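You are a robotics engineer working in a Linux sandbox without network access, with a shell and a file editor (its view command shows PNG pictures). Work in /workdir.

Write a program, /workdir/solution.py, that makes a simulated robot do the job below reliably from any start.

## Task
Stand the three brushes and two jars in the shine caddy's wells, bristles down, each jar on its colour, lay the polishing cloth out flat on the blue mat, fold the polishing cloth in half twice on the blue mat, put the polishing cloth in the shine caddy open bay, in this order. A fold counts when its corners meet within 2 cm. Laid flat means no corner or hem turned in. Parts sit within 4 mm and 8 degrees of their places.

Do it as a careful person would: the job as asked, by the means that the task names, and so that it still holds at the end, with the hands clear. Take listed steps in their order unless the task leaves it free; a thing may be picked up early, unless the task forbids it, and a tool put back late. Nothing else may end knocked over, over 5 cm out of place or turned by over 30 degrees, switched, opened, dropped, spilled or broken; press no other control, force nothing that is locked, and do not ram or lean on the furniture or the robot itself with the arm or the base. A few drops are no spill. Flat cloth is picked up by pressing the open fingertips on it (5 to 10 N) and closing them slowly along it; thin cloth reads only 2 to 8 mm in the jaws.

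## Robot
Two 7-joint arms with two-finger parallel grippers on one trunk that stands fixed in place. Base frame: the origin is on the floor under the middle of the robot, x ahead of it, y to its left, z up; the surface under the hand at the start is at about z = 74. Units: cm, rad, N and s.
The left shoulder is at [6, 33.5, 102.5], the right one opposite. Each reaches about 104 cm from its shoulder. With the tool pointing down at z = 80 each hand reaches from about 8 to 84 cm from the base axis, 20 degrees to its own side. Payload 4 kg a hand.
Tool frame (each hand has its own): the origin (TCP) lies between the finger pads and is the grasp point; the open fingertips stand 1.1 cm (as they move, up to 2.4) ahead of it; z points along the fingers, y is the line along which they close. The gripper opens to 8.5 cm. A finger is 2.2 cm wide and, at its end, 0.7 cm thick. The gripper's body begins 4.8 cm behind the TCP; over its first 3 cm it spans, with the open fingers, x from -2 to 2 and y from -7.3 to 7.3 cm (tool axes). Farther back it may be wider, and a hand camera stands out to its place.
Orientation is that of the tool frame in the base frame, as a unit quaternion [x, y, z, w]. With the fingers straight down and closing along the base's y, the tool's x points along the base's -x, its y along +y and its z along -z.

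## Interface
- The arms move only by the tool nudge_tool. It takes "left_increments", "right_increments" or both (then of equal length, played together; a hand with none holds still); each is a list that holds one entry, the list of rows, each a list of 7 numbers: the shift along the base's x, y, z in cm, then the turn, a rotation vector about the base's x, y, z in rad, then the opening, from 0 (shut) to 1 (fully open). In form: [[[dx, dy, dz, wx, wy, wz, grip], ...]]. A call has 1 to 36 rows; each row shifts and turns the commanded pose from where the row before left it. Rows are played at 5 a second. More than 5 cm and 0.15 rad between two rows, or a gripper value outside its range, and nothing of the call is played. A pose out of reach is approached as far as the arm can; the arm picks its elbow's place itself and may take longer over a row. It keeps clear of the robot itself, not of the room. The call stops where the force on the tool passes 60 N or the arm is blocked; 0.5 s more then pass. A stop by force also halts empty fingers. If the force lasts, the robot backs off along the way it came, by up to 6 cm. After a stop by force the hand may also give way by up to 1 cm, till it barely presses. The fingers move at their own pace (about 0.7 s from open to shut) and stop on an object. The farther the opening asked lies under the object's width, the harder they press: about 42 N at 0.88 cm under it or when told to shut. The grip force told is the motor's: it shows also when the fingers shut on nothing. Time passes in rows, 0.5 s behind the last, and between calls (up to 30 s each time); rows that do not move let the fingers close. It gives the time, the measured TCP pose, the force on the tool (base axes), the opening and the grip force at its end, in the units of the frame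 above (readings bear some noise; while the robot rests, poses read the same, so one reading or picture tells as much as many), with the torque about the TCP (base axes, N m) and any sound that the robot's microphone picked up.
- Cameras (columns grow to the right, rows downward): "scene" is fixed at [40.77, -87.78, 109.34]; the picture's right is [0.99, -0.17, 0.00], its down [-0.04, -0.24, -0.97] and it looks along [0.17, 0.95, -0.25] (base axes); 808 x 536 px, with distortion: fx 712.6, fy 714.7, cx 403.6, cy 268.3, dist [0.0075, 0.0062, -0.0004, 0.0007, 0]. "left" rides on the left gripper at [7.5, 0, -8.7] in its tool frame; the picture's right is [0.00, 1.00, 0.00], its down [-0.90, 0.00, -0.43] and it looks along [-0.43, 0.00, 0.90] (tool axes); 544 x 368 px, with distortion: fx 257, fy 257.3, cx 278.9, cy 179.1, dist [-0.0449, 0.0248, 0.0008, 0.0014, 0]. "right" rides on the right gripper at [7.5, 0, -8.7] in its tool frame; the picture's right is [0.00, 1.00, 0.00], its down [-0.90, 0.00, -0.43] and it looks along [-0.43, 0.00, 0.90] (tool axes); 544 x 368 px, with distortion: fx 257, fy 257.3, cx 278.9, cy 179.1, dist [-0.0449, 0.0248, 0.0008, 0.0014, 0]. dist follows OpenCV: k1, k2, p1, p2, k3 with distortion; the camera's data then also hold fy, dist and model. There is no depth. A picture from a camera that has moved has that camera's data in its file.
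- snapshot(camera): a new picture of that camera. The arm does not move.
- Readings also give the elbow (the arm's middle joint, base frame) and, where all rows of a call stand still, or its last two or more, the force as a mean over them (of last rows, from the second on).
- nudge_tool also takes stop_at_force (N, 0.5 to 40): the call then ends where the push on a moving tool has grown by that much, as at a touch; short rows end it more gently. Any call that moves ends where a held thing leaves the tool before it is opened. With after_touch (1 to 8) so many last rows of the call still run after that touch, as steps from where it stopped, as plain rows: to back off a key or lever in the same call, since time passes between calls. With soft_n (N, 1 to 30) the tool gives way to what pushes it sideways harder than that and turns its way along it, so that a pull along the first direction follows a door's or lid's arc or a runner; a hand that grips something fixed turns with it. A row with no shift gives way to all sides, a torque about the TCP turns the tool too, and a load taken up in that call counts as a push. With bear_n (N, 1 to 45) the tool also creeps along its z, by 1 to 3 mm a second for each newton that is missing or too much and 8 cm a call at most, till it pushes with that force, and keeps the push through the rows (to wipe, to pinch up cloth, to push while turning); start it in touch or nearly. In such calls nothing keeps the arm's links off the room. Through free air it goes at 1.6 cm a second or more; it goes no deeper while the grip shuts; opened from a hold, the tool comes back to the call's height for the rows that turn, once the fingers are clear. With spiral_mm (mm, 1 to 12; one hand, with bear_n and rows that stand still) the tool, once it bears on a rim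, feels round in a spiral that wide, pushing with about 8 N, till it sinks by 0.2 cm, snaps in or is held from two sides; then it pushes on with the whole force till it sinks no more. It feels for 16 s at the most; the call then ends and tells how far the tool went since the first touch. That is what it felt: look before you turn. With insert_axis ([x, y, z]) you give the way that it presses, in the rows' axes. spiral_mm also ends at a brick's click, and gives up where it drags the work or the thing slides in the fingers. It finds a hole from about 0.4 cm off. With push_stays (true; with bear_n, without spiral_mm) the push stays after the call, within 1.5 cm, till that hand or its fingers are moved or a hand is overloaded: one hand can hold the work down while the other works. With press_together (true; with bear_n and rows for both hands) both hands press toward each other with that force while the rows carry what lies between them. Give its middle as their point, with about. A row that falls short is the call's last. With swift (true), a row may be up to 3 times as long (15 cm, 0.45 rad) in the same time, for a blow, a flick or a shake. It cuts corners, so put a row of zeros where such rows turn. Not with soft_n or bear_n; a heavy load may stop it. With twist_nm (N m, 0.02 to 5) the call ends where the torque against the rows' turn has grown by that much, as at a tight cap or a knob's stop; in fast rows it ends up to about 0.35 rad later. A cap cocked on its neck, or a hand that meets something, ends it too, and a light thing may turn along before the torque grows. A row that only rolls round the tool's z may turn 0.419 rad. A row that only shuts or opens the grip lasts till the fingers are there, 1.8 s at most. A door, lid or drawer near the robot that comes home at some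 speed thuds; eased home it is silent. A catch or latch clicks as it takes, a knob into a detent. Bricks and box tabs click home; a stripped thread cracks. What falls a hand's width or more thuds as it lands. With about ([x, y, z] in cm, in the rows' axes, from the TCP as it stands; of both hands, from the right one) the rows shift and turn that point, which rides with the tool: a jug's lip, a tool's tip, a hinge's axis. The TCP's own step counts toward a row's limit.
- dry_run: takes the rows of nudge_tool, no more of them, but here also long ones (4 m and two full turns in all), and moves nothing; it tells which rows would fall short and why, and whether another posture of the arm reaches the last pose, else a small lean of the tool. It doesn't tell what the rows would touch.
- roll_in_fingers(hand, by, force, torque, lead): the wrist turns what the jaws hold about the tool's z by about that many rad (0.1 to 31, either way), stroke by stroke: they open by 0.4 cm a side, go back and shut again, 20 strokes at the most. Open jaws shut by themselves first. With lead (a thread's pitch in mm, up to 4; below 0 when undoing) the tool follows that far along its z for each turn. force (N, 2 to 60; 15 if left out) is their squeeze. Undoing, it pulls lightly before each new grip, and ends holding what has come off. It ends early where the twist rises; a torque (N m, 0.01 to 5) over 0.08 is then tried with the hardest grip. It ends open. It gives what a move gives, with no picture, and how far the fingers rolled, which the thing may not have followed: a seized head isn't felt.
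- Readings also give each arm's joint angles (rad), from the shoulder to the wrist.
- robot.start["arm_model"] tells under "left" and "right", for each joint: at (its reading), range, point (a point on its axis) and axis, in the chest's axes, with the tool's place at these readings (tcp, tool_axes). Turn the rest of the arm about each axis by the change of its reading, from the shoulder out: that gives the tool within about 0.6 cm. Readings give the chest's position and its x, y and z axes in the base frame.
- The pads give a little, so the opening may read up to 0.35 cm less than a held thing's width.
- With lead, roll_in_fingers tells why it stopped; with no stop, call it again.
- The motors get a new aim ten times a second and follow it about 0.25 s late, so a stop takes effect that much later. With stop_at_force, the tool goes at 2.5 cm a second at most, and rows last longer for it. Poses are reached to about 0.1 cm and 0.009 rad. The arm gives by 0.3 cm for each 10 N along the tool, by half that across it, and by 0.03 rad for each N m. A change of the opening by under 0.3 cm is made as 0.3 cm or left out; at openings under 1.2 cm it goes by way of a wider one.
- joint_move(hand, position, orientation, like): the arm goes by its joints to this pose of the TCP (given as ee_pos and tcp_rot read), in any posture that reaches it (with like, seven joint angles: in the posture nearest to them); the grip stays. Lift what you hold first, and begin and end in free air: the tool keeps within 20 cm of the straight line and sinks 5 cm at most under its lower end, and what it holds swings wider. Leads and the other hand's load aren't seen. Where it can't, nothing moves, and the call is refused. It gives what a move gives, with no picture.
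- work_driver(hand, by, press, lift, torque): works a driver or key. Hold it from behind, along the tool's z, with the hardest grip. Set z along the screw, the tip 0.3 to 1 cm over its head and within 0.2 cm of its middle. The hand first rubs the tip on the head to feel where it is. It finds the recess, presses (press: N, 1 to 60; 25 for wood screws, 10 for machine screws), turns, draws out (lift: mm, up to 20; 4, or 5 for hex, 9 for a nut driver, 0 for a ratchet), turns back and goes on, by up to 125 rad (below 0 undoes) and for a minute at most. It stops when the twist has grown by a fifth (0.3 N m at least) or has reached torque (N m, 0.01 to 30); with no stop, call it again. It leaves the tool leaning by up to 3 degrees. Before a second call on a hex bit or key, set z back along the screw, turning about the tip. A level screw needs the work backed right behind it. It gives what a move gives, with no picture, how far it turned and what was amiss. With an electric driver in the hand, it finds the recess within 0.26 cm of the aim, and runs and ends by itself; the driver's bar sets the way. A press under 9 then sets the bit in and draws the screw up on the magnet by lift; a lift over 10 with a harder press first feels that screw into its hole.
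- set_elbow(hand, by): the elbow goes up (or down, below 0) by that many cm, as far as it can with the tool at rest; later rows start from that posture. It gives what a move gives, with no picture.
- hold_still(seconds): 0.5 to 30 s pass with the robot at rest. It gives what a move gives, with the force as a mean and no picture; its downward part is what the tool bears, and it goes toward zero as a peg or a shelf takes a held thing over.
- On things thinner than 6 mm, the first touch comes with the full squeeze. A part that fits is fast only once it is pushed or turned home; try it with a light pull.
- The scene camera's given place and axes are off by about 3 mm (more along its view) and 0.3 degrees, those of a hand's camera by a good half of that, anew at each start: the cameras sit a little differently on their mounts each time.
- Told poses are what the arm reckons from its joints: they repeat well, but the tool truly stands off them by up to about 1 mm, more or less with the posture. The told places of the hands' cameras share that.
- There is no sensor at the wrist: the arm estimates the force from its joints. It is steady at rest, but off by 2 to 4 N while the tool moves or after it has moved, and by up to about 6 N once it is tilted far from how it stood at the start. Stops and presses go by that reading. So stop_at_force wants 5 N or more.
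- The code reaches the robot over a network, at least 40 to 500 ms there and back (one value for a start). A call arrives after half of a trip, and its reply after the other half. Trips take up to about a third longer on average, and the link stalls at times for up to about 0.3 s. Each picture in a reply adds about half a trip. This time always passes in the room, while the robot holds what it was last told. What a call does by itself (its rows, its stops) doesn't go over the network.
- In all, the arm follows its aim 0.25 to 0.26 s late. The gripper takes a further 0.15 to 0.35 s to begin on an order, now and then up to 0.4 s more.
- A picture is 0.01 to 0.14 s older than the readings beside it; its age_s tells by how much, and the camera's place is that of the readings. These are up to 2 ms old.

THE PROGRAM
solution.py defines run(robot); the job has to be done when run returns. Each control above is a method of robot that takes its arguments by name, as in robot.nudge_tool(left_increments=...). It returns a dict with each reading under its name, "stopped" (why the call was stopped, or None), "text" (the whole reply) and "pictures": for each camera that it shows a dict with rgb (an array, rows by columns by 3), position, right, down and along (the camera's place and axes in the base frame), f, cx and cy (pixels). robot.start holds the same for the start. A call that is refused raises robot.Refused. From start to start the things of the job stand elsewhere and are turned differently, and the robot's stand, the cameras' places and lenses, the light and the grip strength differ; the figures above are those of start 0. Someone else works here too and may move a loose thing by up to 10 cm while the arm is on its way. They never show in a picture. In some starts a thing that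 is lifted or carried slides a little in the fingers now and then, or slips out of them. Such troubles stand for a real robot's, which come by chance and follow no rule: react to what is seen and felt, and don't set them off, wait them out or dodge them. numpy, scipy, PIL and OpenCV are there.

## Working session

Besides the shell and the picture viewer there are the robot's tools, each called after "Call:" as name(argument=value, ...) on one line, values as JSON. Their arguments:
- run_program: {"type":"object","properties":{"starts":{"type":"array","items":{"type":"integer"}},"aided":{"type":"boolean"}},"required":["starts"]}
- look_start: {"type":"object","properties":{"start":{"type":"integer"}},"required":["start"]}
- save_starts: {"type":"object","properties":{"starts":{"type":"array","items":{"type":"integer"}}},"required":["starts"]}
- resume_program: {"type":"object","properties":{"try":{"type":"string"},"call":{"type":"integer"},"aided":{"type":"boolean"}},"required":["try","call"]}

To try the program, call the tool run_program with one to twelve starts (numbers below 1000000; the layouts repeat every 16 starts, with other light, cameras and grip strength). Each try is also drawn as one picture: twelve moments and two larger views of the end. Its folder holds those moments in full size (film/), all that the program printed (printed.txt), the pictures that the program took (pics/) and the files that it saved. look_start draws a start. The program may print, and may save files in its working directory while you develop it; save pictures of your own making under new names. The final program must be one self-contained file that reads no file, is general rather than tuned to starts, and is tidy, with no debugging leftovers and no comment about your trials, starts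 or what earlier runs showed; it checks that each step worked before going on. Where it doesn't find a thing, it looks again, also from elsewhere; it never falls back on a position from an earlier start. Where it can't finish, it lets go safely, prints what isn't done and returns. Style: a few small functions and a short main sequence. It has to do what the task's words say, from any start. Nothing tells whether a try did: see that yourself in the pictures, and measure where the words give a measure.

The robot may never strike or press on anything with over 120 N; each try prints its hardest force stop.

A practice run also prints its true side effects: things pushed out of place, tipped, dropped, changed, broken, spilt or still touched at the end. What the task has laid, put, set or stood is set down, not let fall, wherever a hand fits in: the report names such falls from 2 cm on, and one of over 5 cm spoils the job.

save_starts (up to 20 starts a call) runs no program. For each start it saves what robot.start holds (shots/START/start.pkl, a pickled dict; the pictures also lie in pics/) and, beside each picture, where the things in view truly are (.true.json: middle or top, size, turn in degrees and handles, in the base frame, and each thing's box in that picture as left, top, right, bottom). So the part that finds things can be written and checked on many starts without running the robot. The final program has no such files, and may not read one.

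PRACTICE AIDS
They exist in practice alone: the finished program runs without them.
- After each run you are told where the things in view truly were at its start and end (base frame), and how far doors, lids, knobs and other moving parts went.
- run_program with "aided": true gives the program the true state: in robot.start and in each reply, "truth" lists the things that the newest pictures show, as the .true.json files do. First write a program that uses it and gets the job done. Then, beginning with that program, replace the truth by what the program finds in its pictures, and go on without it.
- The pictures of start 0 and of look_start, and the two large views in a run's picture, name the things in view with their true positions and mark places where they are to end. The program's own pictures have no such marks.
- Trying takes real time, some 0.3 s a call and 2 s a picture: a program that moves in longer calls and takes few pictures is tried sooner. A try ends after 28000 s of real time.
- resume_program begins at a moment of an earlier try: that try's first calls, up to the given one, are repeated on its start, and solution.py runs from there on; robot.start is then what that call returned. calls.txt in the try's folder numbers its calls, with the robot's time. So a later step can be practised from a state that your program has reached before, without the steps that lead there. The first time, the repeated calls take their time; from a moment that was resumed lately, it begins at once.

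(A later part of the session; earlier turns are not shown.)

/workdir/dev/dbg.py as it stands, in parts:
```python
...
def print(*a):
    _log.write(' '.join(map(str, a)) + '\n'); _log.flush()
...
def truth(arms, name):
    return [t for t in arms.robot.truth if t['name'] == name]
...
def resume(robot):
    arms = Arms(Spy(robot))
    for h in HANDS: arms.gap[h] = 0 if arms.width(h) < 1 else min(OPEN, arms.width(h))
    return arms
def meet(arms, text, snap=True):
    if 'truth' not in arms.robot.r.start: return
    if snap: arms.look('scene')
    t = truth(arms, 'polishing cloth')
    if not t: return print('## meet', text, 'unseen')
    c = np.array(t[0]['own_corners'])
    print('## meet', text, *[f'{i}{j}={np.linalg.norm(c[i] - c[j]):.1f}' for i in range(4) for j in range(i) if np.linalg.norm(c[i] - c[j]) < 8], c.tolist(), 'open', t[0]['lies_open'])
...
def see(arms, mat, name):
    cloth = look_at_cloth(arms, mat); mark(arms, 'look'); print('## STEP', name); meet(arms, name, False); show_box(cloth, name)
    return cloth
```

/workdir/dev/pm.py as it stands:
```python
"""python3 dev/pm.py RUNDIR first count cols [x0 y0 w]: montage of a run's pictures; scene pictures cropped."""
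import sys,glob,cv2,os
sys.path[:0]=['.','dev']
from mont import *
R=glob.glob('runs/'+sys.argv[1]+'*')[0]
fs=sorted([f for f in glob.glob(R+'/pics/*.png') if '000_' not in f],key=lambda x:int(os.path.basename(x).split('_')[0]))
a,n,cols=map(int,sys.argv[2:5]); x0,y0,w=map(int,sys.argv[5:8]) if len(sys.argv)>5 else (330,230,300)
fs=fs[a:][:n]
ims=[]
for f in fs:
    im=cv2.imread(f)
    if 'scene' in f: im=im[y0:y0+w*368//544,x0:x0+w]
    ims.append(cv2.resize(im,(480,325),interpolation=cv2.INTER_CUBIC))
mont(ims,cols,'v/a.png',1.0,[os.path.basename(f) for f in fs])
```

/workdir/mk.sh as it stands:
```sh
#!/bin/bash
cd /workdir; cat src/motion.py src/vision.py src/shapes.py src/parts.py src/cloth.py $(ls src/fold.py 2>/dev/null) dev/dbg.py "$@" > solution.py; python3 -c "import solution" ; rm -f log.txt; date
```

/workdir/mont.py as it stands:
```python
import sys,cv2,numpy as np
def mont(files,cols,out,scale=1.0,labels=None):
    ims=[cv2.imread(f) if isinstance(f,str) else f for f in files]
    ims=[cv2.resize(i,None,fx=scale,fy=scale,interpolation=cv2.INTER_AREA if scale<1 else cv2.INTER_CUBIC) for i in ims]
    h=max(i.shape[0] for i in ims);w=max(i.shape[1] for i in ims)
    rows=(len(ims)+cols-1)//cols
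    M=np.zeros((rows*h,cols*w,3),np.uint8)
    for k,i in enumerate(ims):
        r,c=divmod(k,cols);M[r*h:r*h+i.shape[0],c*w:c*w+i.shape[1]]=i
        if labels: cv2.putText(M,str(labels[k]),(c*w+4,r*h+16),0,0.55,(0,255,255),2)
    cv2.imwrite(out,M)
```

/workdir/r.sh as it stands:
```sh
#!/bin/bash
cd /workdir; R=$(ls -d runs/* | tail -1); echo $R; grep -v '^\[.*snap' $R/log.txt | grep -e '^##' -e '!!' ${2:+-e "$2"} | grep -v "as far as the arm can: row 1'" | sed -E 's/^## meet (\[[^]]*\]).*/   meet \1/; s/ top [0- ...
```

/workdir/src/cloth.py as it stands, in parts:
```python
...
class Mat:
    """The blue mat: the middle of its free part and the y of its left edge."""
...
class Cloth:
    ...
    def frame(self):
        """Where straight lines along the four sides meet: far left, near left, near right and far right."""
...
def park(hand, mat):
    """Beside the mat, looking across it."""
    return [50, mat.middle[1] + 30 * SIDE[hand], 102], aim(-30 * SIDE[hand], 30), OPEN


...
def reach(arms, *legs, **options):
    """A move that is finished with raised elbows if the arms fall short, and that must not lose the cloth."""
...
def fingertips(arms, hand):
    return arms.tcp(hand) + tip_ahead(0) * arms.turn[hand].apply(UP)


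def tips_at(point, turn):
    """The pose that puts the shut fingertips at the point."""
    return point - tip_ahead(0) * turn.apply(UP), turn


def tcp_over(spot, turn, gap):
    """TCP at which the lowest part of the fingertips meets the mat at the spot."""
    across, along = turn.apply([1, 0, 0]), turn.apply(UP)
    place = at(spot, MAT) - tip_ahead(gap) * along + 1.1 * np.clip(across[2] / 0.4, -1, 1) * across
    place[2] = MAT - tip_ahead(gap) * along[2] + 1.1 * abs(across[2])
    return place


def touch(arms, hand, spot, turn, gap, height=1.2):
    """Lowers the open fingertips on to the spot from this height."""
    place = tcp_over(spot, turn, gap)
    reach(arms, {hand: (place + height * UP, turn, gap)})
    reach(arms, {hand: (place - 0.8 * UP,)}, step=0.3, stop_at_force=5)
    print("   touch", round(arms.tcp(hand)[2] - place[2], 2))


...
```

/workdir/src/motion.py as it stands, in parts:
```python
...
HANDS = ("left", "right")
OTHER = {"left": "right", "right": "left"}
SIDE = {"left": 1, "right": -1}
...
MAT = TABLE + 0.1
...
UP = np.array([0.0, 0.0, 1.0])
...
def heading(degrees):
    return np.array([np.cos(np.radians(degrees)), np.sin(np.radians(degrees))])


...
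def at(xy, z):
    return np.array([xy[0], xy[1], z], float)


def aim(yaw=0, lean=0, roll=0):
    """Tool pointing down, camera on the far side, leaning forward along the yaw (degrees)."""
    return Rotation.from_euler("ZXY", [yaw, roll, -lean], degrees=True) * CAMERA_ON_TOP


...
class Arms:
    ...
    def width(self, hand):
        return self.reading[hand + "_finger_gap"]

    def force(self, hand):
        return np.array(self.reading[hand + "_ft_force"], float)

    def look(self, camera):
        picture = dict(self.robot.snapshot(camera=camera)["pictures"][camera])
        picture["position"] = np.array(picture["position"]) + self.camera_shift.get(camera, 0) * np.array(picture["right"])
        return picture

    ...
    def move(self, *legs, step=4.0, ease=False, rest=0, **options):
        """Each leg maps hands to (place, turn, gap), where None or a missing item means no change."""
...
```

Call:
resume_program(try="061_start11", call=81, aided=true)

```text
start 11: the program ran to its end; ended at 245 s after 64 calls; force stops 0; side effects: none; picture: runs/068_start11/film.png
truly, at the start (base frame, cm): black cream jar middle [65.2, -23.6, 76.9], turned 0.0 degrees; brown cream jar middle [57.4, -23.6, 76.9], turned 0.0 degrees; dauber brush middle [71.8, -23.3, 78.7], turned -90.0 degrees; dauber brush middle [71.8, -31.3, 78.7], turned -90.0 degrees; shine brush middle [61.2, -31.3, 76.8], turned 0.0 degrees; polishing cloth middle [78.1, -6.7, 76.0], its own corners [[73.6, 1.4, 74.2], [69.3, -7.6, 74.5], [84.9, -9.7, 74.2], [84.1, 0.9, 74.3]], 24% lying open; blue mat top [70.8, 3.0, 74.1], turned -90.0 degrees; shine caddy open bay top [64.3, -27.3, 74.8], turned 0.0 degrees; navy cream jar middle [57.3, 26.3, 76.1], turned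 -90.0 degrees; thumb nut middle [55.8, -41.2, 74.7], turned -90.0 degrees; suede brush middle [68.3, 26.3, 76.0], turned -2.0 degrees; spacer middle [55.8, -46.8, 75.7], turned -90.0 degrees; thumb nut middle [62.0, -41.2, 74.7], turned -90.0 degrees; spacer middle [62.0, -46.8, 75.7], turned -90.0 degrees; sole brush middle [56.3, -56.5, 76.0], turned -88.0 degrees; thumb nut middle [68.2, -41.2, 74.7], turned -90.0 degrees
truly, at the end (base frame, cm): black cream jar middle [65.2, -23.6, 76.9], turned 0.0 degrees; brown cream jar middle [57.4, -23.6, 76.9], turned 0.0 degrees; dauber brush middle [71.8, -23.3, 78.7], turned -90.0 degrees; dauber brush middle [71.8, -31.3, 78.7], turned -90.0 degrees; shine brush middle [61.2, -31.3, 76.8], turned 0.0 degrees; polishing cloth middle [60.7, 1.5, 75.3], its own corners [[54.4, 2.7, 74.2], [71.4, -5.6, 74.9], [55.6, 7.1, 74.4], [54.5, 6.7, 74.2]], 26% lying open; blue mat top [70.8, 3.0, 74.1], turned -90.0 degrees; shine caddy open bay top [64.3, -27.3, 74.8], turned 0.0 degrees; thumb nut middle [55.8, -41.2, 74.7], turned -90.0 degrees; thumb nut middle [62.0, -41.2, 74.7], turned -90.0 degrees; spacer middle [55.8, -46.8, 75.7], turned -90.0 degrees; spacer middle [62.0, -46.8, 75.7], turned -90.0 degrees; thumb nut middle [68.2, -41.2, 74.7], turned -90.0 degrees; shine caddy middle [71.0, -27.3, 75.4], turned 0.0 degrees; spacer middle [68.2, -46.8, 75.7], turned -90.0 degrees; navy cream jar middle [57.3, 26.3, 76.1], turned -90.0 degrees
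truly, parts that move: brown carton right bottom flap turns from 90 (shut) to 0 (open) degrees: -0 at the start, -0 to -0 on the way, -0 at the end; brown carton right wall turns from 90 (shut) to 0 (open) degrees: 2 at the start, 2 to 2 on the way, 2 at the end; brown carton back bottom flap turns from 90 (shut) to 0 (open) degrees: 0 at the start, 0 to 0 on the way, 0 at the end; brown carton back wall turns from 90 (shut) to 0 (open) degrees: 178 at the start, 178 to 178 on the way, 178 at the end; brown carton right top flap turns from 90 (shut) to 0 (open) degrees: -0 at the start, -0 to -0 on the way, -0 at the end; brown carton back top flap turns from 90 (shut) to 0 (open) degrees: 0 at the start, 0 to 0 on the way, 0 at the end
```

```bash
cd /workdir; ./r.sh 20; python3 dev/pm.py 068 -20 20 4 200 150 500
```

```text
runs/068_start11
## w r 0.2
## w l 0.2
## meet hang1 21=2.7 30=0.5 [[85.1, 11.4, 75.6], [52.9, 11.8, 76.3], [53.1, 14.5, 76.5], [85.1, 11.7, 76.0]] open 0.09
## meet laid1 21=0.4 30=0.4 [[85.6, 8.2, 74.2], [52.8, 8.7, 74.5], [53.1, 8.9, 74.5], [85.6, 8.0, 74.5]] open 0.49
## meet slid 21=0.2 30=0.4 [[78.7, 7.4, 74.2], [46.3, 8.1, 72.9], [46.4, 8.3, 73.0], [78.6, 7.2, 74.5]] open 0.48
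## look {} [[78.7, 7.4, 74.2], [46.9, 8.4, 72.1], [46.8, 8.6, 72.5], [78.6, 7.2, 74.5]] open 0.49 edges [31.9  0.5 31.9  0.4]
## STEP f1
## meet f1 21=0.5 30=0.4 [[78.7, 7.4, 74.2], [46.9, 8.4, 72.1], [46.8, 8.6, 72.5], [78.6, 7.2, 74.5]] open 0.49
## box f1 [63.2  1.9] [31.8 12.5 30.1 13. ] [1.  0.4 0.4 0.1] [13.1 31.7] 391
## w 0.28 [ 0.5 -1.5  0.1]
## meet gripped 21=1.0 30=0.4 [[78.7, 7.4, 74.2], [46.1, 8.0, 74.0], [46.1, 8.0, 75.0], [78.6, 7.2, 74.5]] open 0.49
## meet hang2 30=5.3 [[54.7, 2.7, 74.2], [47.6, 1.1, 92.4], [50.4, 6.2, 109.1], [50.7, 5.0, 76.9]] open 0.1
## meet half 30=3.9 [[54.4, 2.7, 74.2], [71.7, -5.9, 74.4], [70.1, 7.2, 91.0], [54.4, 6.6, 74.2]] open 0.31
## meet back 20=5.5 30=4.0 32=5.2 [[54.4, 2.7, 74.2], [72.0, -5.8, 74.8], [58.2, 5.1, 77.4], [54.4, 6.7, 74.2]] open 0.27
## meet down 20=4.4 30=4.0 32=1.4 [[54.4, 2.7, 74.2], [71.3, -5.9, 74.9], [55.8, 6.8, 74.6], [54.5, 6.7, 74.2]] open 0.26
## meet free 20=4.6 30=4.0 32=1.2 [[54.4, 2.7, 74.2], [71.4, -5.6, 74.9], [55.6, 7.1, 74.4], [54.5, 6.7, 74.2]] open 0.26
## look {} [[54.4, 2.7, 74.2], [71.4, -5.6, 74.9], [55.6, 7.1, 74.4], [54.5, 6.7, 74.2]] open 0.26 edges [18.9 20.3  1.2  4. ]
## STEP f2
## meet f2 20=4.6 30=4.0 32=1.2 [[54.4, 2.7, 74.2], [71.4, -5.6, 74.9], [55.6, 7.1, 74.4], [54.5, 6.7, 74.2]] open 0.26
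## box f2 [60.   1.8] [16.9 14.3 16.8 12.3] [0.9 3.3 0.6 0.2] [15.7 20.6] 214
```

View /workdir/v/a.png

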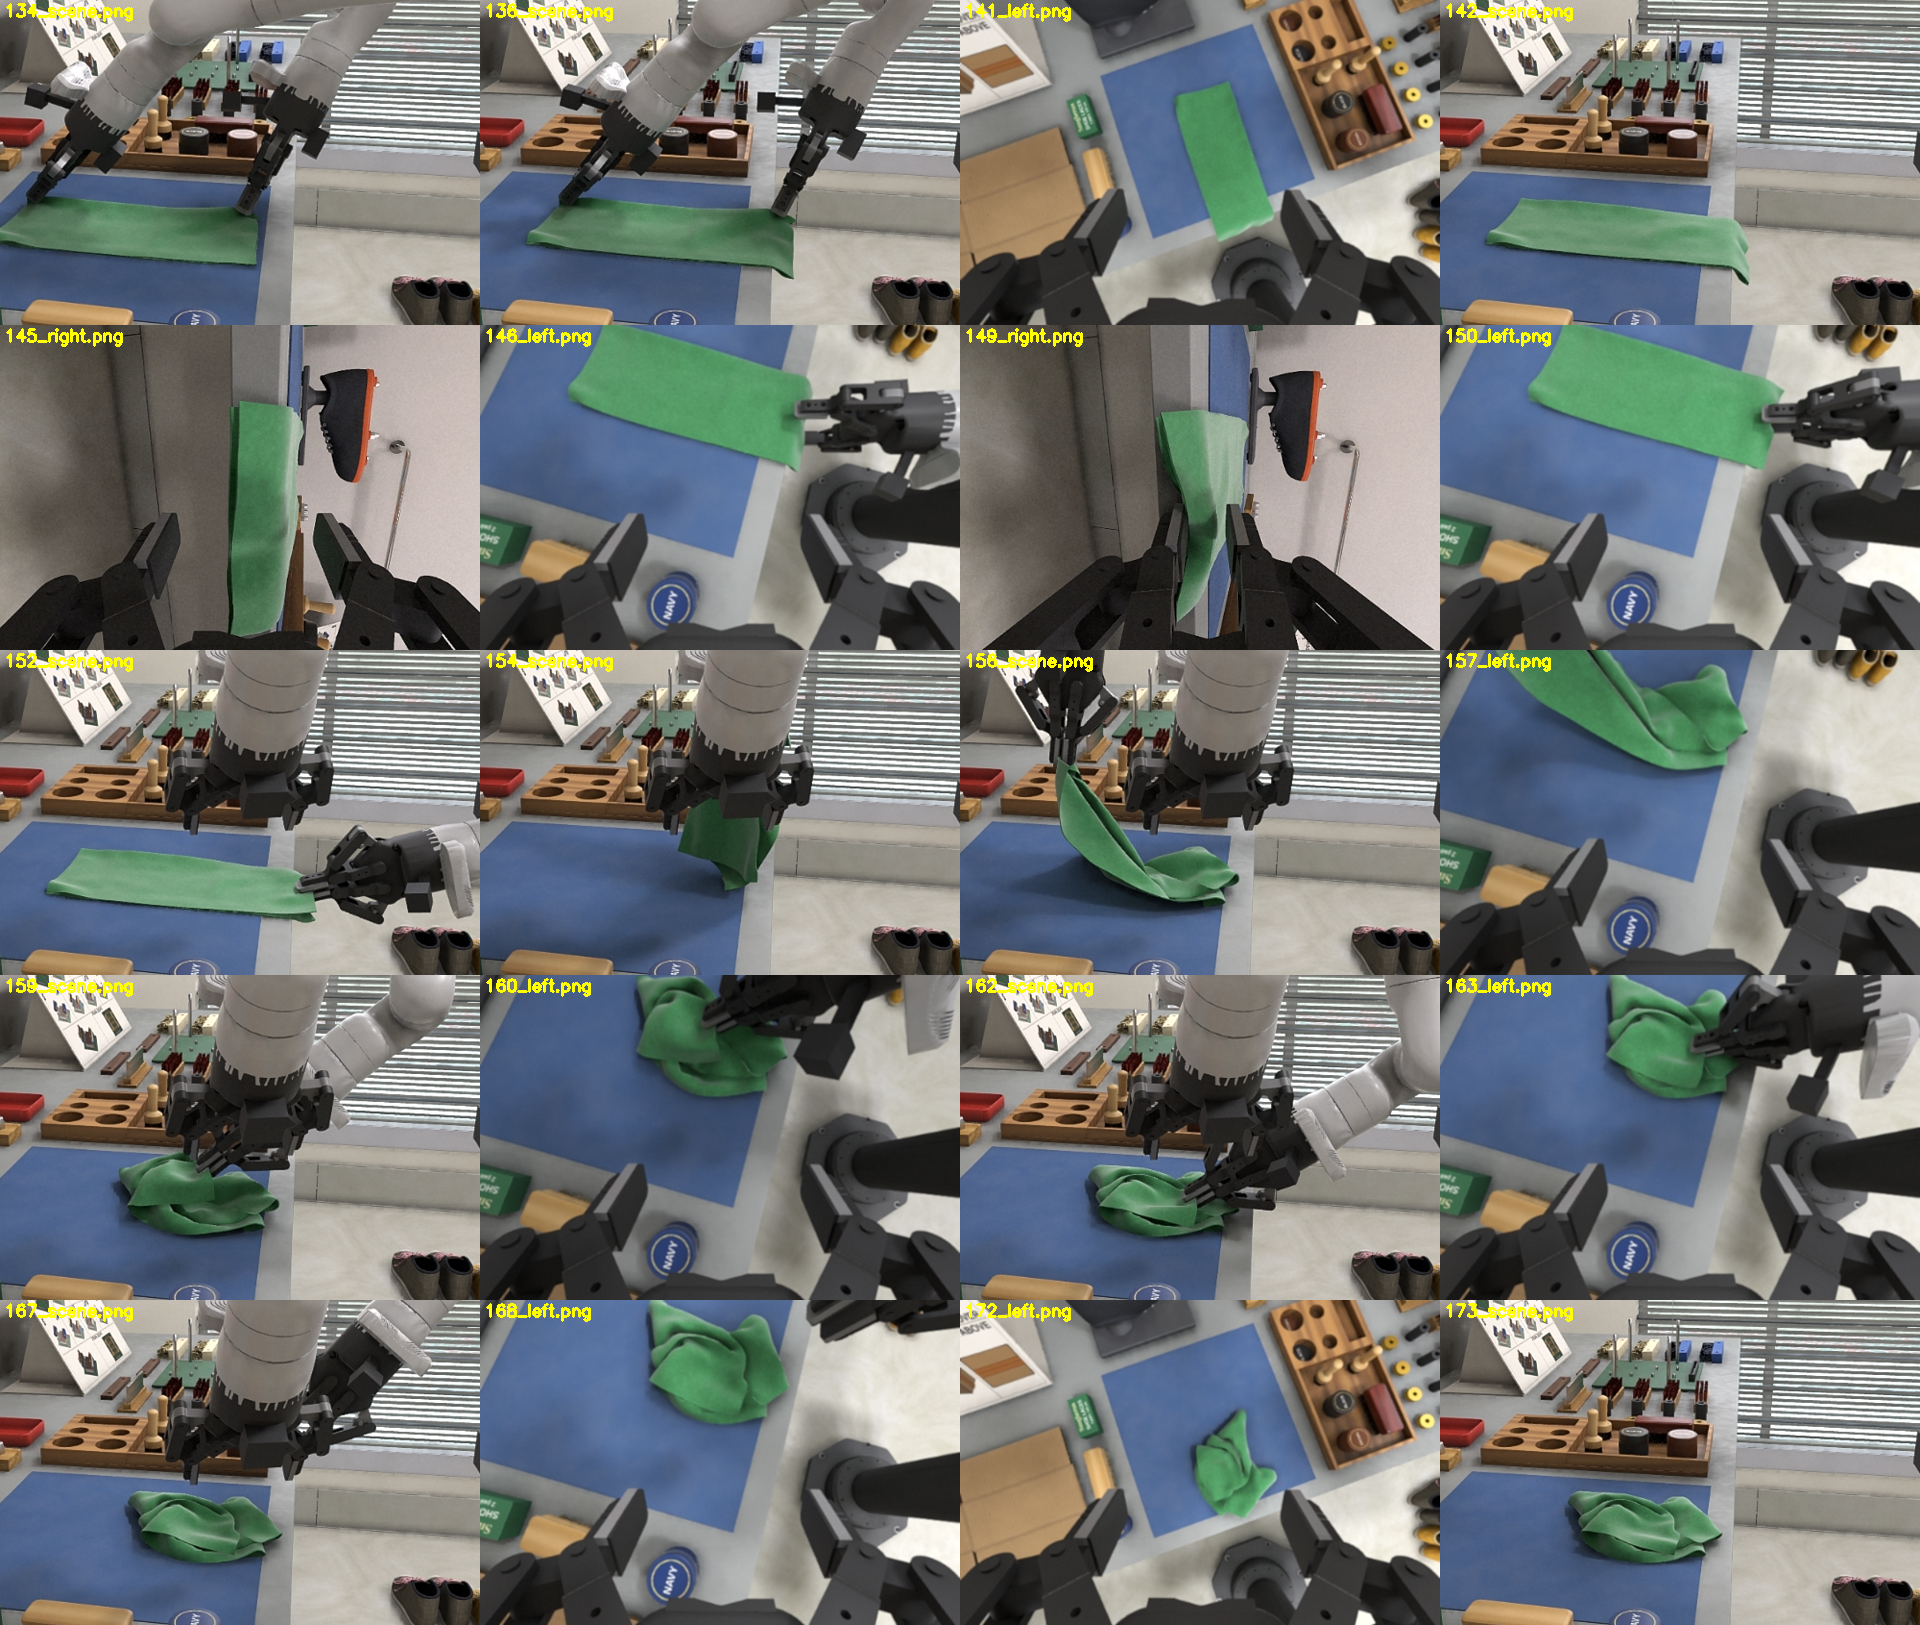

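```bash
cd /workdir; grep -B2 'meet laid1' runs/068_start11/log.txt | cut -c1-60; sed -n '104,109p' runs/068_start11/calls.txt | tr '\n' ';'; cat > dev/e31.py <<'E'
EDGE = 48.7
LEANS = {'left': 35, 'right': 22}
def flat(x, ys, height, tilt, gap=None, hands=HANDS):
    return {hand: (*tips_at(np.array([x[hand] if isinstance(x, dict) else x, ys[hand], MAT + height]), aim(-90 * SIDE[hand], LEANS[hand], tilt * SIDE[hand])), gap) for hand in hands}
def take_by_faces(arms, ys):
    reach(arms, flat(EDGE - 5, ys, 14, 40, 7.5), flat(EDGE - 5, ys, -0.3, 76), flat(EDGE + 0.3, ys, -0.3, 76), step=2)
    arms.look('right'); arms.look('left')
    reach(arms, flat(EDGE + 0.3, ys, 1.3, 76), flat(EDGE - 0.1, ys, 3.0, 76), flat(EDGE - 0.2, ys, 2.5, 76, 5), flat(EDGE - 0.5, ys, 2.0, 76, 2.2), rest=2, step=1)
    reach(arms, flat(EDGE + 0.2, ys, 2.1, 76), rest=1, step=0.5)
    arms.look('right'); arms.look('left')
    reach(arms, flat(EDGE, ys, 1.3, 76, 0), rest=2)
    print('## w', arms.width('left'), arms.width('right'), arms.force('left'), arms.force('right'))
    meet(arms, 'gripped')
def slide(arms, over):
    meet(arms, 'laid')
    c = np.array(truth(arms, 'polishing cloth')[0]['own_corners'])
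    shift = EDGE - over - np.sort(c[:, 0])[:2].mean()
    reach(arms, {hand: (arms.place[hand] + [shift, -0.5, 0],) for hand in HANDS}, step=1, rest=1)
    arms.move({hand: (None, None, 2.5) for hand in HANDS}, rest=1)
    reach(arms, {hand: (arms.place[hand] + [0, -1, 4],) for hand in HANDS},
          {hand: (arms.place[hand] + [-4, 12 * SIDE[hand], 12],) for hand in HANDS})
def run(robot):
    arms = resume(robot)
    mat = Mat([70.8, 3.0], 21.0)
    arms.camera_shift = {'left': 0.08, 'right': 0.02}
    slide(arms, 2.0)
    cloth = see(arms, mat, 'f1')
    f = cloth.frame()
    ys = {'left': f[1, 1] - 1.3, 'right': f[2, 1] + 1.3}
    take_by_faces(arms, ys)
    x0 = 55
    reach(arms, flat(51, ys, 6, 58), flat(56, ys, 20, 30), flat(x0 - 1, ys, 33.5, 10), step=2, rest=4)
    meet(arms, 'hang2')
    reach(arms, flat(x0 - 1, ys, 30.5, 10), flat(x0 + 3, ys, 29, 5), flat(x0 + 17.5, ys, 15, 5), step=1.5, rest=1)
    meet(arms, 'half'); arms.look('left')
    reach(arms, flat(x0 + 15, ys, 12.5, 12), flat(x0 + 10, ys, 9.5, 30), flat(x0 + 5.5, ys, 5.5, 45), step=1.2, rest=1)
    meet(arms, 'back'); arms.look('left')
    reach(arms, flat(x0 + 1.8, ys, 2.0, 50), step=1, rest=1)
    meet(arms, 'down'); arms.look('left')
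    arms.move({hand: (None, None, 1.4) for hand in HANDS}, rest=1)
    reach(arms, flat(x0 - 2, ys, 3.5, 50), step=1)
    reach(arms, flat(x0 - 4, ys, 12, 30))
    meet(arms, 'free')
    cloth = see(arms, mat, 'f2')
E
./mk.sh dev/e31.py
```

```text
[25] t=192.9/70 l p=[82.87, -3.08, 77.14] a=[0, 40, 0] f=[1.
[26] snap scene
## meet laid1 21=0.4 30=0.4 [[85.6, 8.2, 74.2], [52.8, 8.7, 
104 189.3 s nudge_tool;105 189.3 s snapshot;106 192.9 s nudge_tool;107 192.9 s snapshot;108 195.3 s nudge_tool;109 195.4 s snapshot;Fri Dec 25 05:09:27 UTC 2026
```

Call:
resume_program(try="068_start11", call=106, aided=true)

```text
start 11: the program crashed; ended at 211 s after 12 calls; force stops 0; side effects: none; picture: runs/069_start11/film.png
truly, at the start (base frame, cm): black cream jar middle [65.2, -23.6, 76.9], turned 0.0 degrees; brown cream jar middle [57.4, -23.6, 76.9], turned 0.0 degrees; dauber brush middle [71.8, -23.3, 78.7], turned -90.0 degrees; dauber brush middle [71.8, -31.3, 78.7], turned -90.0 degrees; shine brush middle [61.2, -31.3, 76.8], turned 0.0 degrees; polishing cloth middle [78.1, -6.7, 76.0], its own corners [[73.6, 1.4, 74.2], [69.3, -7.6, 74.5], [84.9, -9.7, 74.2], [84.1, 0.9, 74.3]], 24% lying open; blue mat top [70.8, 3.0, 74.1], turned -90.0 degrees; shine caddy open bay top [64.3, -27.3, 74.8], turned 0.0 degrees; navy cream jar middle [57.3, 26.3, 76.1], turned -90.0 degrees; thumb nut middle [55.8, -41.2, 74.7], turned -90.0 degrees; suede brush middle [68.3, 26.3, 76.0], turned -2.0 degrees; spacer middle [55.8, -46.8, 75.7], turned -90.0 degrees; thumb nut middle [62.0, -41.2, 74.7], turned -90.0 degrees; spacer middle [62.0, -46.8, 75.7], turned -90.0 degrees; sole brush middle [56.3, -56.5, 76.0], turned -88.0 degrees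; thumb nut middle [68.2, -41.2, 74.7], turned -90.0 degrees
truly, at the end (base frame, cm): black cream jar middle [65.2, -23.6, 76.9], turned 0.0 degrees; brown cream jar middle [57.4, -23.6, 76.9], turned 0.0 degrees; dauber brush middle [71.8, -23.3, 78.7], turned -90.0 degrees; dauber brush middle [71.8, -31.3, 78.7], turned -90.0 degrees; shine brush middle [61.2, -31.3, 76.8], turned 0.0 degrees; polishing cloth middle [63.3, 2.1, 74.4], its own corners [[79.8, 7.4, 74.2], [47.1, 8.3, 74.1], [47.3, 8.4, 74.2], [79.4, 7.3, 74.5]], 50% lying open; blue mat top [70.8, 3.0, 74.1], turned -90.0 degrees; shine caddy open bay top [64.3, -27.3, 74.8], turned 0.0 degrees; navy cream jar middle [57.3, 26.3, 76.1], turned -90.0 degrees; suede brush middle [68.3, 26.3, 76.0], turned -2.0 degrees; shine caddy middle [71.0, -27.3, 75.4], turned 0.0 degrees; brown carton back bottom flap middle [57.9, 44.0, 75.2], turned to 0.0 degrees (shut 90.0, open 0.0); thumb nut middle [55.8, -41.2, 74.7], turned -90.0 degrees; brown carton right wall middle [67.3, 40.5, 74.5], turned to 2.0 degrees (shut 90.0, open 0.0); lace box middle [81.0, 26.3, 75.3], turned 2.0 degrees; thumb nut middle [62.0, -41.2, 74.7], turned -90.0 degrees
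truly, parts that move: brown carton right bottom flap turns from 90 (shut) to 0 (open) degrees: -0 at the start, -0 to -0 on the way, -0 at the end; brown carton right wall turns from 90 (shut) to 0 (open) degrees: 2 at the start, 2 to 2 on the way, 2 at the end; brown carton back bottom flap turns from 90 (shut) to 0 (open) degrees: 0 at the start, 0 to 0 on the way, 0 at the end; brown carton back wall turns from 90 (shut) to 0 (open) degrees: 178 at the start, 178 to 178 on the way, 178 at the end
Traceback (most recent call last):
  File "solution.py", line 1391, in run
    take_by_faces(arms, ys)
    ~~~~~~~~~~~~~^^^^^^^^^^
  File "solution.py", line 1367, in take_by_faces
    reach(arms, flat(EDGE - 5, ys, 14, 40, 7.5), flat(EDGE - 5, ys, -0.3, 76), flat(EDGE + 0.3, ys, -0.3, 76), step=2)
    ~~~~~^^^^^^^^^^^^^^^^^^^^^^^^^^^^^^^^^^^^^^^^^^^^^^^^^^^^^^^^^^^^^^^^^^^^^^^^^^^^^^^^^^^^^^^^^^^^^^^^^^^^^^^^^^^^^
  File "solution.py", line 766, in reach
    raise Failed("the hands cannot get there")
<run_path>.Failed: the hands cannot get there
```

```bash
cd /workdir; ./r.sh 20; python3 dev/pm.py 069 -20 20 5 200 150 500
```

```text
runs/069_start11
## meet laid 21=0.4 30=0.4 [[85.6, 8.2, 74.2], [52.8, 8.7, 74.5], [53.1, 8.9, 74.5], [85.6, 8.0, 74.5]] open 0.49
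## look {} [[79.8, 7.4, 74.2], [47.1, 8.3, 74.1], [47.3, 8.4, 74.2], [79.4, 7.3, 74.5]] open 0.5 edges [32.7  0.2 32.1  0.5]
## STEP f1
## meet f1 21=0.2 30=0.5 [[79.8, 7.4, 74.2], [47.1, 8.3, 74.1], [47.3, 8.4, 74.2], [79.4, 7.3, 74.5]] open 0.5
## box f1 [63.4  1.9] [32.7 12.3 32.1 13.2] [1.1 0.2 0.1 0.2] [13.1 32.9] 412
   !! [left hand out of reach: row 14 (row 14: joint 4 at its end (1 is at the shoulder); sho]
   !! [left hand out of reach: row 1 (row 1: joint 4 at its end (1 is at the shoulder); short]
```

```bash
cd /workdir; python3 - <<'E'
s=open('dev/e31.py').read()
s=s.replace("'left': 35, 'right': 22","'left': 48, 'right': 22")
s=s.replace("reach(arms, flat(EDGE - 5, ys, 14, 40, 7.5), flat(EDGE - 5, ys, -0.3, 76), flat(EDGE + 0.3, ys, -0.3, 76), step=2)",
"wide = {hand: ys[hand] + 3 * SIDE[hand] for hand in HANDS}\n    reach(arms, flat(EDGE + 7, wide, 16, 40, 7.5), flat(EDGE + 1, wide, 8, 70), flat(EDGE - 1.5, wide, 5, 76), flat(EDGE - 1.5, wide, -0.3, 76), flat(EDGE + 0.3, ys, -0.3, 76), step=2)")
s=s.replace("x[hand] if isinstance(x, dict) else x,","x - 0.4 * (hand == 'left'),").replace("f[1, 1] - 1.3","f[1, 1] - 1.9").replace("slide(arms, 2.0)","slide(arms, 2.5)")
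open('dev/e31.py','w').write(s)
E
./mk.sh dev/e31.py
```

```text
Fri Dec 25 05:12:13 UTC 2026
```

Call:
resume_program(try="068_start11", call=106, aided=true)

```text
start 11: the program ran to its end; ended at 258 s after 41 calls; force stops 0; side effects: none; picture: runs/070_start11/film.png
truly, at the start (base frame, cm): black cream jar middle [65.2, -23.6, 76.9], turned 0.0 degrees; brown cream jar middle [57.4, -23.6, 76.9], turned 0.0 degrees; dauber brush middle [71.8, -23.3, 78.7], turned -90.0 degrees; dauber brush middle [71.8, -31.3, 78.7], turned -90.0 degrees; shine brush middle [61.2, -31.3, 76.8], turned 0.0 degrees; polishing cloth middle [78.1, -6.7, 76.0], its own corners [[73.6, 1.4, 74.2], [69.3, -7.6, 74.5], [84.9, -9.7, 74.2], [84.1, 0.9, 74.3]], 24% lying open; blue mat top [70.8, 3.0, 74.1], turned -90.0 degrees; shine caddy open bay top [64.3, -27.3, 74.8], turned 0.0 degrees; navy cream jar middle [57.3, 26.3, 76.1], turned -90.0 degrees; thumb nut middle [55.8, -41.2, 74.7], turned -90.0 degrees; suede brush middle [68.3, 26.3, 76.0], turned -2.0 degrees; spacer middle [55.8, -46.8, 75.7], turned -90.0 degrees; thumb nut middle [62.0, -41.2, 74.7], turned -90.0 degrees; spacer middle [62.0, -46.8, 75.7], turned -90.0 degrees; sole brush middle [56.3, -56.5, 76.0], turned -88.0 degrees; thumb nut middle [68.2, -41.2, 74.7], turned -90.0 degrees
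truly, at the end (base frame, cm): black cream jar middle [65.2, -23.6, 76.9], turned 0.0 degrees; brown cream jar middle [57.4, -23.6, 76.9], turned 0.0 degrees; dauber brush middle [71.8, -23.3, 78.7], turned -90.0 degrees; dauber brush middle [71.8, -31.3, 78.7], turned -90.0 degrees; shine brush middle [61.2, -31.3, 76.8], turned 0.0 degrees; polishing cloth middle [63.1, 3.3, 74.7], its own corners [[54.3, 9.1, 74.5], [54.7, 7.9, 75.0], [54.9, 8.0, 75.1], [56.3, 9.9, 75.2]], 28% lying open; blue mat top [70.8, 3.0, 74.1], turned -90.0 degrees; shine caddy open bay top [64.3, -27.3, 74.8], turned 0.0 degrees; thumb nut middle [55.8, -41.2, 74.7], turned -90.0 degrees; thumb nut middle [62.0, -41.2, 74.7], turned -90.0 degrees; spacer middle [55.8, -46.8, 75.7], turned -90.0 degrees; spacer middle [62.0, -46.8, 75.7], turned -90.0 degrees; thumb nut middle [68.2, -41.2, 74.7], turned -90.0 degrees; shine caddy middle [71.0, -27.3, 75.4], turned 0.0 degrees; spacer middle [68.2, -46.8, 75.7], turned -90.0 degrees; navy cream jar middle [57.3, 26.3, 76.1], turned -90.0 degrees
truly, parts that move: brown carton right bottom flap turns from 90 (shut) to 0 (open) degrees: -0 at the start, -0 to -0 on the way, -0 at the end; brown carton back bottom flap turns from 90 (shut) to 0 (open) degrees: 0 at the start, 0 to 0 on the way, 0 at the end; brown carton right wall turns from 90 (shut) to 0 (open) degrees: 2 at the start, 2 to 2 on the way, 2 at the end; brown carton back top flap turns from 90 (shut) to 0 (open) degrees: 0 at the start, 0 to 0 on the way, 0 at the end
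```

```bash
cd /workdir; ./r.sh 20; python3 dev/pm.py 070 -16 16 4 200 150 500
```

```text
runs/070_start11
## meet laid 21=0.4 30=0.4 [[85.6, 8.2, 74.2], [52.8, 8.7, 74.5], [53.1, 8.9, 74.5], [85.6, 8.0, 74.5]] open 0.49
## look {} [[79.3, 7.4, 74.2], [46.7, 8.4, 73.5], [46.8, 8.5, 73.6], [79.1, 7.2, 74.5]] open 0.51 edges [32.6  0.2 32.3  0.4]
## STEP f1
## meet f1 21=0.2 30=0.4 [[79.3, 7.4, 74.2], [46.7, 8.4, 73.5], [46.8, 8.5, 73.6], [79.1, 7.2, 74.5]] open 0.51
## box f1 [63.1  1.9] [32.8 12.4 31.8 13.1] [1.  0.3 0.3 0. ] [13.1 32.9] 409
   !! [right hand out of reach: row 19 (row 19: joint 4 at its end (1 is at the shoulder); sh]
## w 0.24 0.2 [0.4 0.7 1.4] [ 1.4 -2.4 -0.6]
## meet gripped 21=0.1 30=0.4 [[79.3, 7.4, 74.2], [46.9, 7.7, 75.7], [47.0, 7.7, 75.8], [79.1, 7.2, 74.5]] open 0.49
## meet hang2 21=0.2 30=0.2 [[53.7, 10.1, 76.5], [53.3, 7.6, 109.2], [53.4, 7.7, 109.0], [53.8, 10.0, 76.6]] open 0.04
## meet half 21=0.2 30=2.3 [[54.3, 8.9, 74.6], [72.0, 7.6, 90.7], [72.1, 7.7, 90.5], [56.3, 9.8, 75.3]] open 0.29
## meet back 10=7.9 20=8.0 21=0.1 30=2.3 31=6.5 32=6.5 [[54.3, 8.9, 74.6], [59.2, 7.7, 80.7], [59.3, 7.8, 80.7], [56.3, 9.8, 75.3]] open 0.29
## meet down 10=2.9 20=3.0 21=0.2 30=2.3 31=2.8 32=2.7 [[54.3, 9.0, 74.6], [55.4, 7.7, 77.0], [55.6, 7.8, 77.0], [56.3, 9.8, 75.3]] open 0.27
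## meet free 10=1.4 20=1.4 21=0.2 30=2.3 31=2.6 32=2.4 [[54.3, 9.1, 74.5], [54.7, 7.9, 75.0], [54.9, 8.0, 75.1], [56.3, 9.9, 75.2]] open 0.28
## untwist left [-1.011, 0.506, -0.974, 2.026, 2.313, -0.698, -0.559]
## look {} [[54.3, 9.1, 74.5], [54.7, 7.9, 75.0], [54.9, 8.0, 75.1], [56.3, 9.9, 75.2]] open 0.28 edges [1.4 0.2 2.4 2.3]
## STEP f2
## meet f2 10=1.4 20=1.4 21=0.2 30=2.3 31=2.6 32=2.4 [[54.3, 9.1, 74.5], [54.7, 7.9, 75.0], [54.9, 8.0, 75.1], [56.3, 9.9, 75.2]] open 0.28
## box f2 [63.4  3.2] [17.1 14.9 16.4 12.8] [0.3 1.4 1.2 0.3] [14.5 17.1] 227
```

View /workdir/v/a.png

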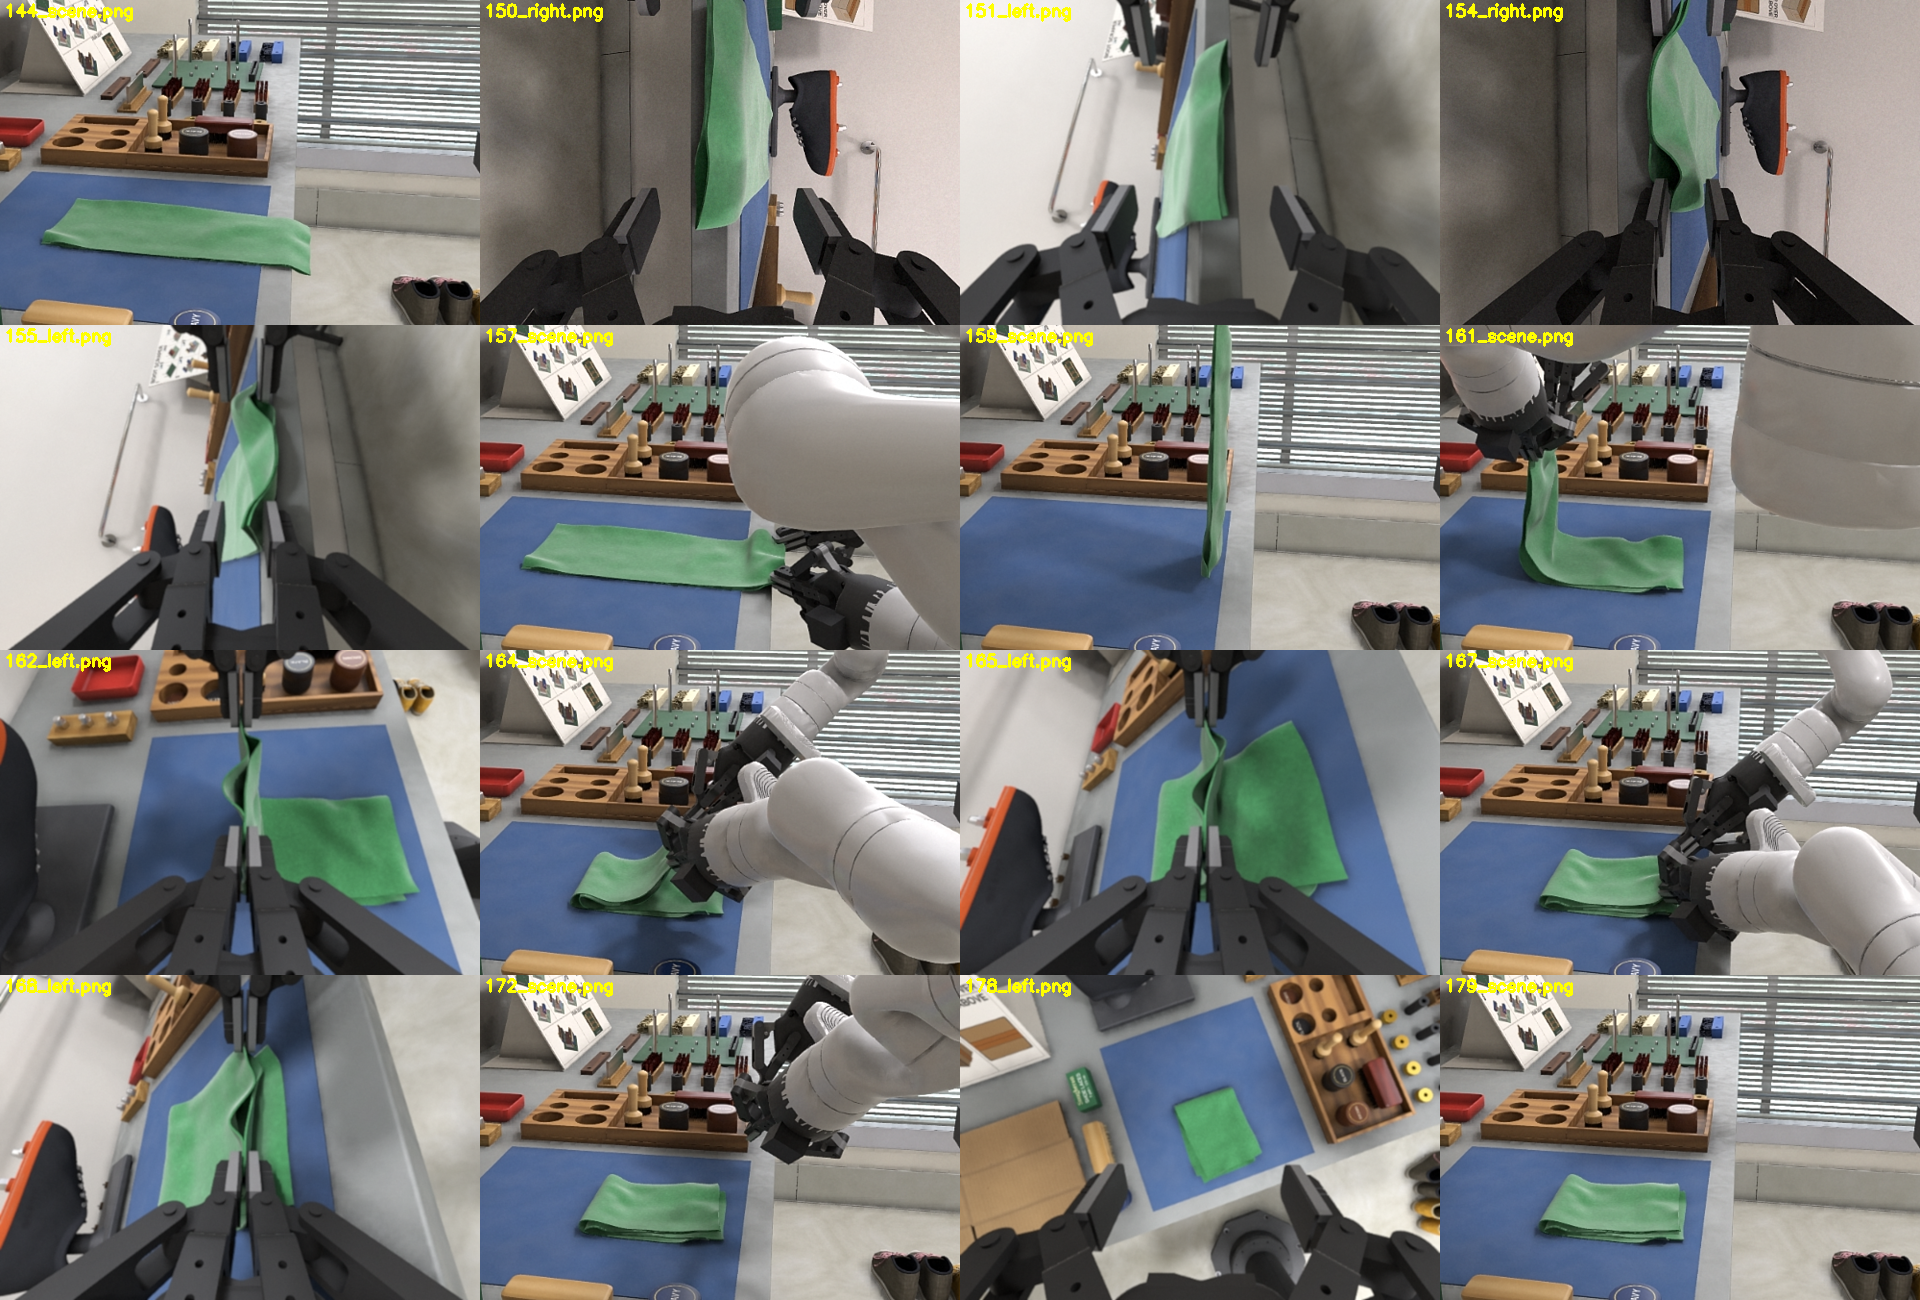

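```bash
cd /workdir; grep -B3 'meet gripped' runs/070_start11/log.txt | cut -c1-420; grep -B4 -A6 'joint 4' runs/070_start11/log.txt | cut -c1-330; python3 - <<'E'
s=open('dev/e31.py').read()
s=s[:s.index('def run')]+'''
def release(arms, ys, x, height, tilt):
    arms.move({hand: (None, None, 1.4) for hand in HANDS}, rest=1)
    reach(arms, flat(x - 3.5, ys, height + 1.5, tilt), step=1)
    reach(arms, flat(x - 1, {hand: ys[hand] + 5 * SIDE[hand] for hand in HANDS}, 14, 25))
def push(arms, hand, start, goal, yaw=0):
    turn = aim(yaw, 15)
    reach(arms, {OTHER[hand]: park(OTHER[hand], MAT_), hand: (tcp_over(start + 2 * heading(yaw), turn, 7) + 5 * UP, turn, 7)})
    touch(arms, hand, start + 2 * heading(yaw), turn, 7)
    reach(arms, {hand: (arms.place[hand] + 0.25 * UP,)}, {hand: (arms.place[hand] + at(goal - start - 2 * heading(yaw), 0.25),)}, step=1, rest=1)
    reach(arms, {hand: (arms.place[hand] + at(heading(yaw), 0.3),)}, {hand: (arms.place[hand] + at(heading(yaw), 8),)})
MAT_ = Mat([70.8, 3.0], 21.0)
def run(robot):
    arms = resume(robot)
    mat = MAT_
    arms.camera_shift = {'left': 0.08, 'right': 0.02}
    ys = {hand: fingertips(arms, hand)[1] for hand in HANDS}
    x0 = 54.5
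    reach(arms, flat(51, ys, 6, 58), flat(53, ys, 20, 30), flat(46, ys, 34, 10), step=2, rest=3)
    reach(arms, flat(46, ys, 27, 10), flat(54, ys, 24, 5), flat(62, ys, 21, 5), step=1.5)
    meet(arms, 'comb')
    reach(arms, flat(x0 + 17, ys, 15.5, 5), step=1.5, rest=1)
    meet(arms, 'half'); arms.look('left')
    c = np.array(truth(arms, 'polishing cloth')[0]['own_corners']); c = c[np.argsort(c[:, 2])]
    x0 = c[:2, 0].mean(); dy = c[:2, 1].mean() - c[2:, 1].mean()
    ys = {hand: ys[hand] + dy for hand in HANDS}
    reach(arms, flat(x0 + 15, ys, 12.5, 12), flat(x0 + 10, ys, 9.5, 30), flat(x0 + 5.5, ys, 5.5, 45), flat(x0 + 1.8, ys, 2.0, 50), step=1.2, rest=1)
    meet(arms, 'down')
    release(arms, ys, x0 + 1.8, 2, 50)
    cloth = see(arms, mat, 'f2')
    f = cloth.frame()
    far = (f[0] + f[3]) / 2 + [1.1, 0]
    push(arms, 'left', far, far + [EDGE - 2.2 - f[1, 0], 0])
    cloth = see(arms, mat, 'pushed')
    f = cloth.frame()
    ys = {'left': f[1, 1] - 1.9, 'right': f[2, 1] + 1.3}
    take_by_faces(arms, ys)
    x0 = 55
    reach(arms, flat(51, ys, 6, 58), flat(56, ys, 14, 30), flat(x0 + 17, ys, 18.5, 20), step=2, rest=4)
    meet(arms, 'hang3')
    reach(arms, flat(x0 + 17, ys, 14.5, 20), flat(x0 + 14, ys, 13, 25), flat(x0 + 6, ys, 6, 40), flat(x0 + 1.8, ys, 2.0, 45), step=1.2, rest=1)
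    meet(arms, 'down3')
    release(arms, ys, x0 + 1.8, 2, 45)
    cloth = see(arms, mat, 'moved')
'''
open('dev/e32.py','w').write(s)
E
./mk.sh dev/e32.py; sed -n '120,130p' runs/070_start11/calls.txt | tr '\n' ';'
```

```text
[19] t=220.1/48 l p=[46.74, 8.36, 75.76] a=[-89, 48, 76] f=[0.4, 0.7, 1.4] gap=0.24 e=[48, 39, 103] q=[-0.1, 1.6, -0.2, 2.3, 0.9, -1.7, 2.1] r p=[46.58, -3.5, 75.85] a=[91, 21, -76] f=[1.4, -2.4, -0.6] gap=0.2 e=[30, 1, 107] q=[1.0, 1.5, 0.0, 2.4, 2.6, 1.9, -2.1]
## w 0.24 0.2 [0.4 0.7 1.4] [ 1.4 -2.4 -0.6]
[20] snap scene
## meet gripped 21=0.1 30=0.4 [[79.3, 7.4, 74.2], [46.9, 7.7, 75.7], [47.0, 7.7, 75.8], [79.1, 7.2, 74.5]] open 0.49
## STEP f1
## meet f1 21=0.2 30=0.4 [[79.3, 7.4, 74.2], [46.7, 8.4, 73.5], [46.8, 8.5, 73.6], [79.1, 7.2, 74.5]] open 0.51
## box f1 [63.1  1.9] [32.8 12.4 31.8 13.1] [1.  0.3 0.3 0. ] [13.1 32.9] 409
[9] t=209.0/28 l p=[48.92, 11.33, 84.06] a=[-91, 47, 65] f=[0.8, 1.4, 1.7] gap=7.52 e=[34, 64, 102] q=[-0.8, 1.6, -1.0, 2.5, 0.3, -0.8, 2.7] r p=[49.27, -6.34, 85.02] a=[90, 22, -63] f=[1.3, -1.3, -0.6] gap=7.52 e=[47, -33, 113] q=[0.0, 1.3, -1.0, 2.5, 2.8, 1.8, -0.9]
   !! ['right hand out of reach, approached as far as the arm can: row 19 (row 19: joint 4 at its end (1 is at the shoulder); sh']
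[10] t=211.9/30
   !! ['left hand out of reach, approached as far as the arm can: row 1']
[11] t=212.9/31
   !! ['right hand out of reach, approached as far as the arm can: row 1']
[12] t=214.8/34 l p=[47.1, 8.36, 74.2] a=[-89, 49, 76] f=[0.6, 2.1, 1.8] gap=7.52 e=[48, 39, 102] q=[-0.1, 1.6, -0.2, 2.3, 0.9, -1.7, 2.1] r p=[46.89, -3.48, 74.32] a=[92, 20, -76] f=[2.4, -0.5, -0.7] gap=7.52 e=[37, -4, 105] q=[0.8, 1.5, -0.2, 2.3, 2.7, 2.0, -1.8]
[13] snap right
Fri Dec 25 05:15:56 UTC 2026
120 215.0 s snapshot;121 217.6 s nudge_tool;122 218.8 s nudge_tool;123 218.8 s snapshot;124 218.9 s snapshot;125 220.1 s nudge_tool;126 220.1 s snapshot;127 225.8 s nudge_tool;128 225.9 s snapshot;129 230.7 s nudge_tool;130 230.7 s snapshot;
```

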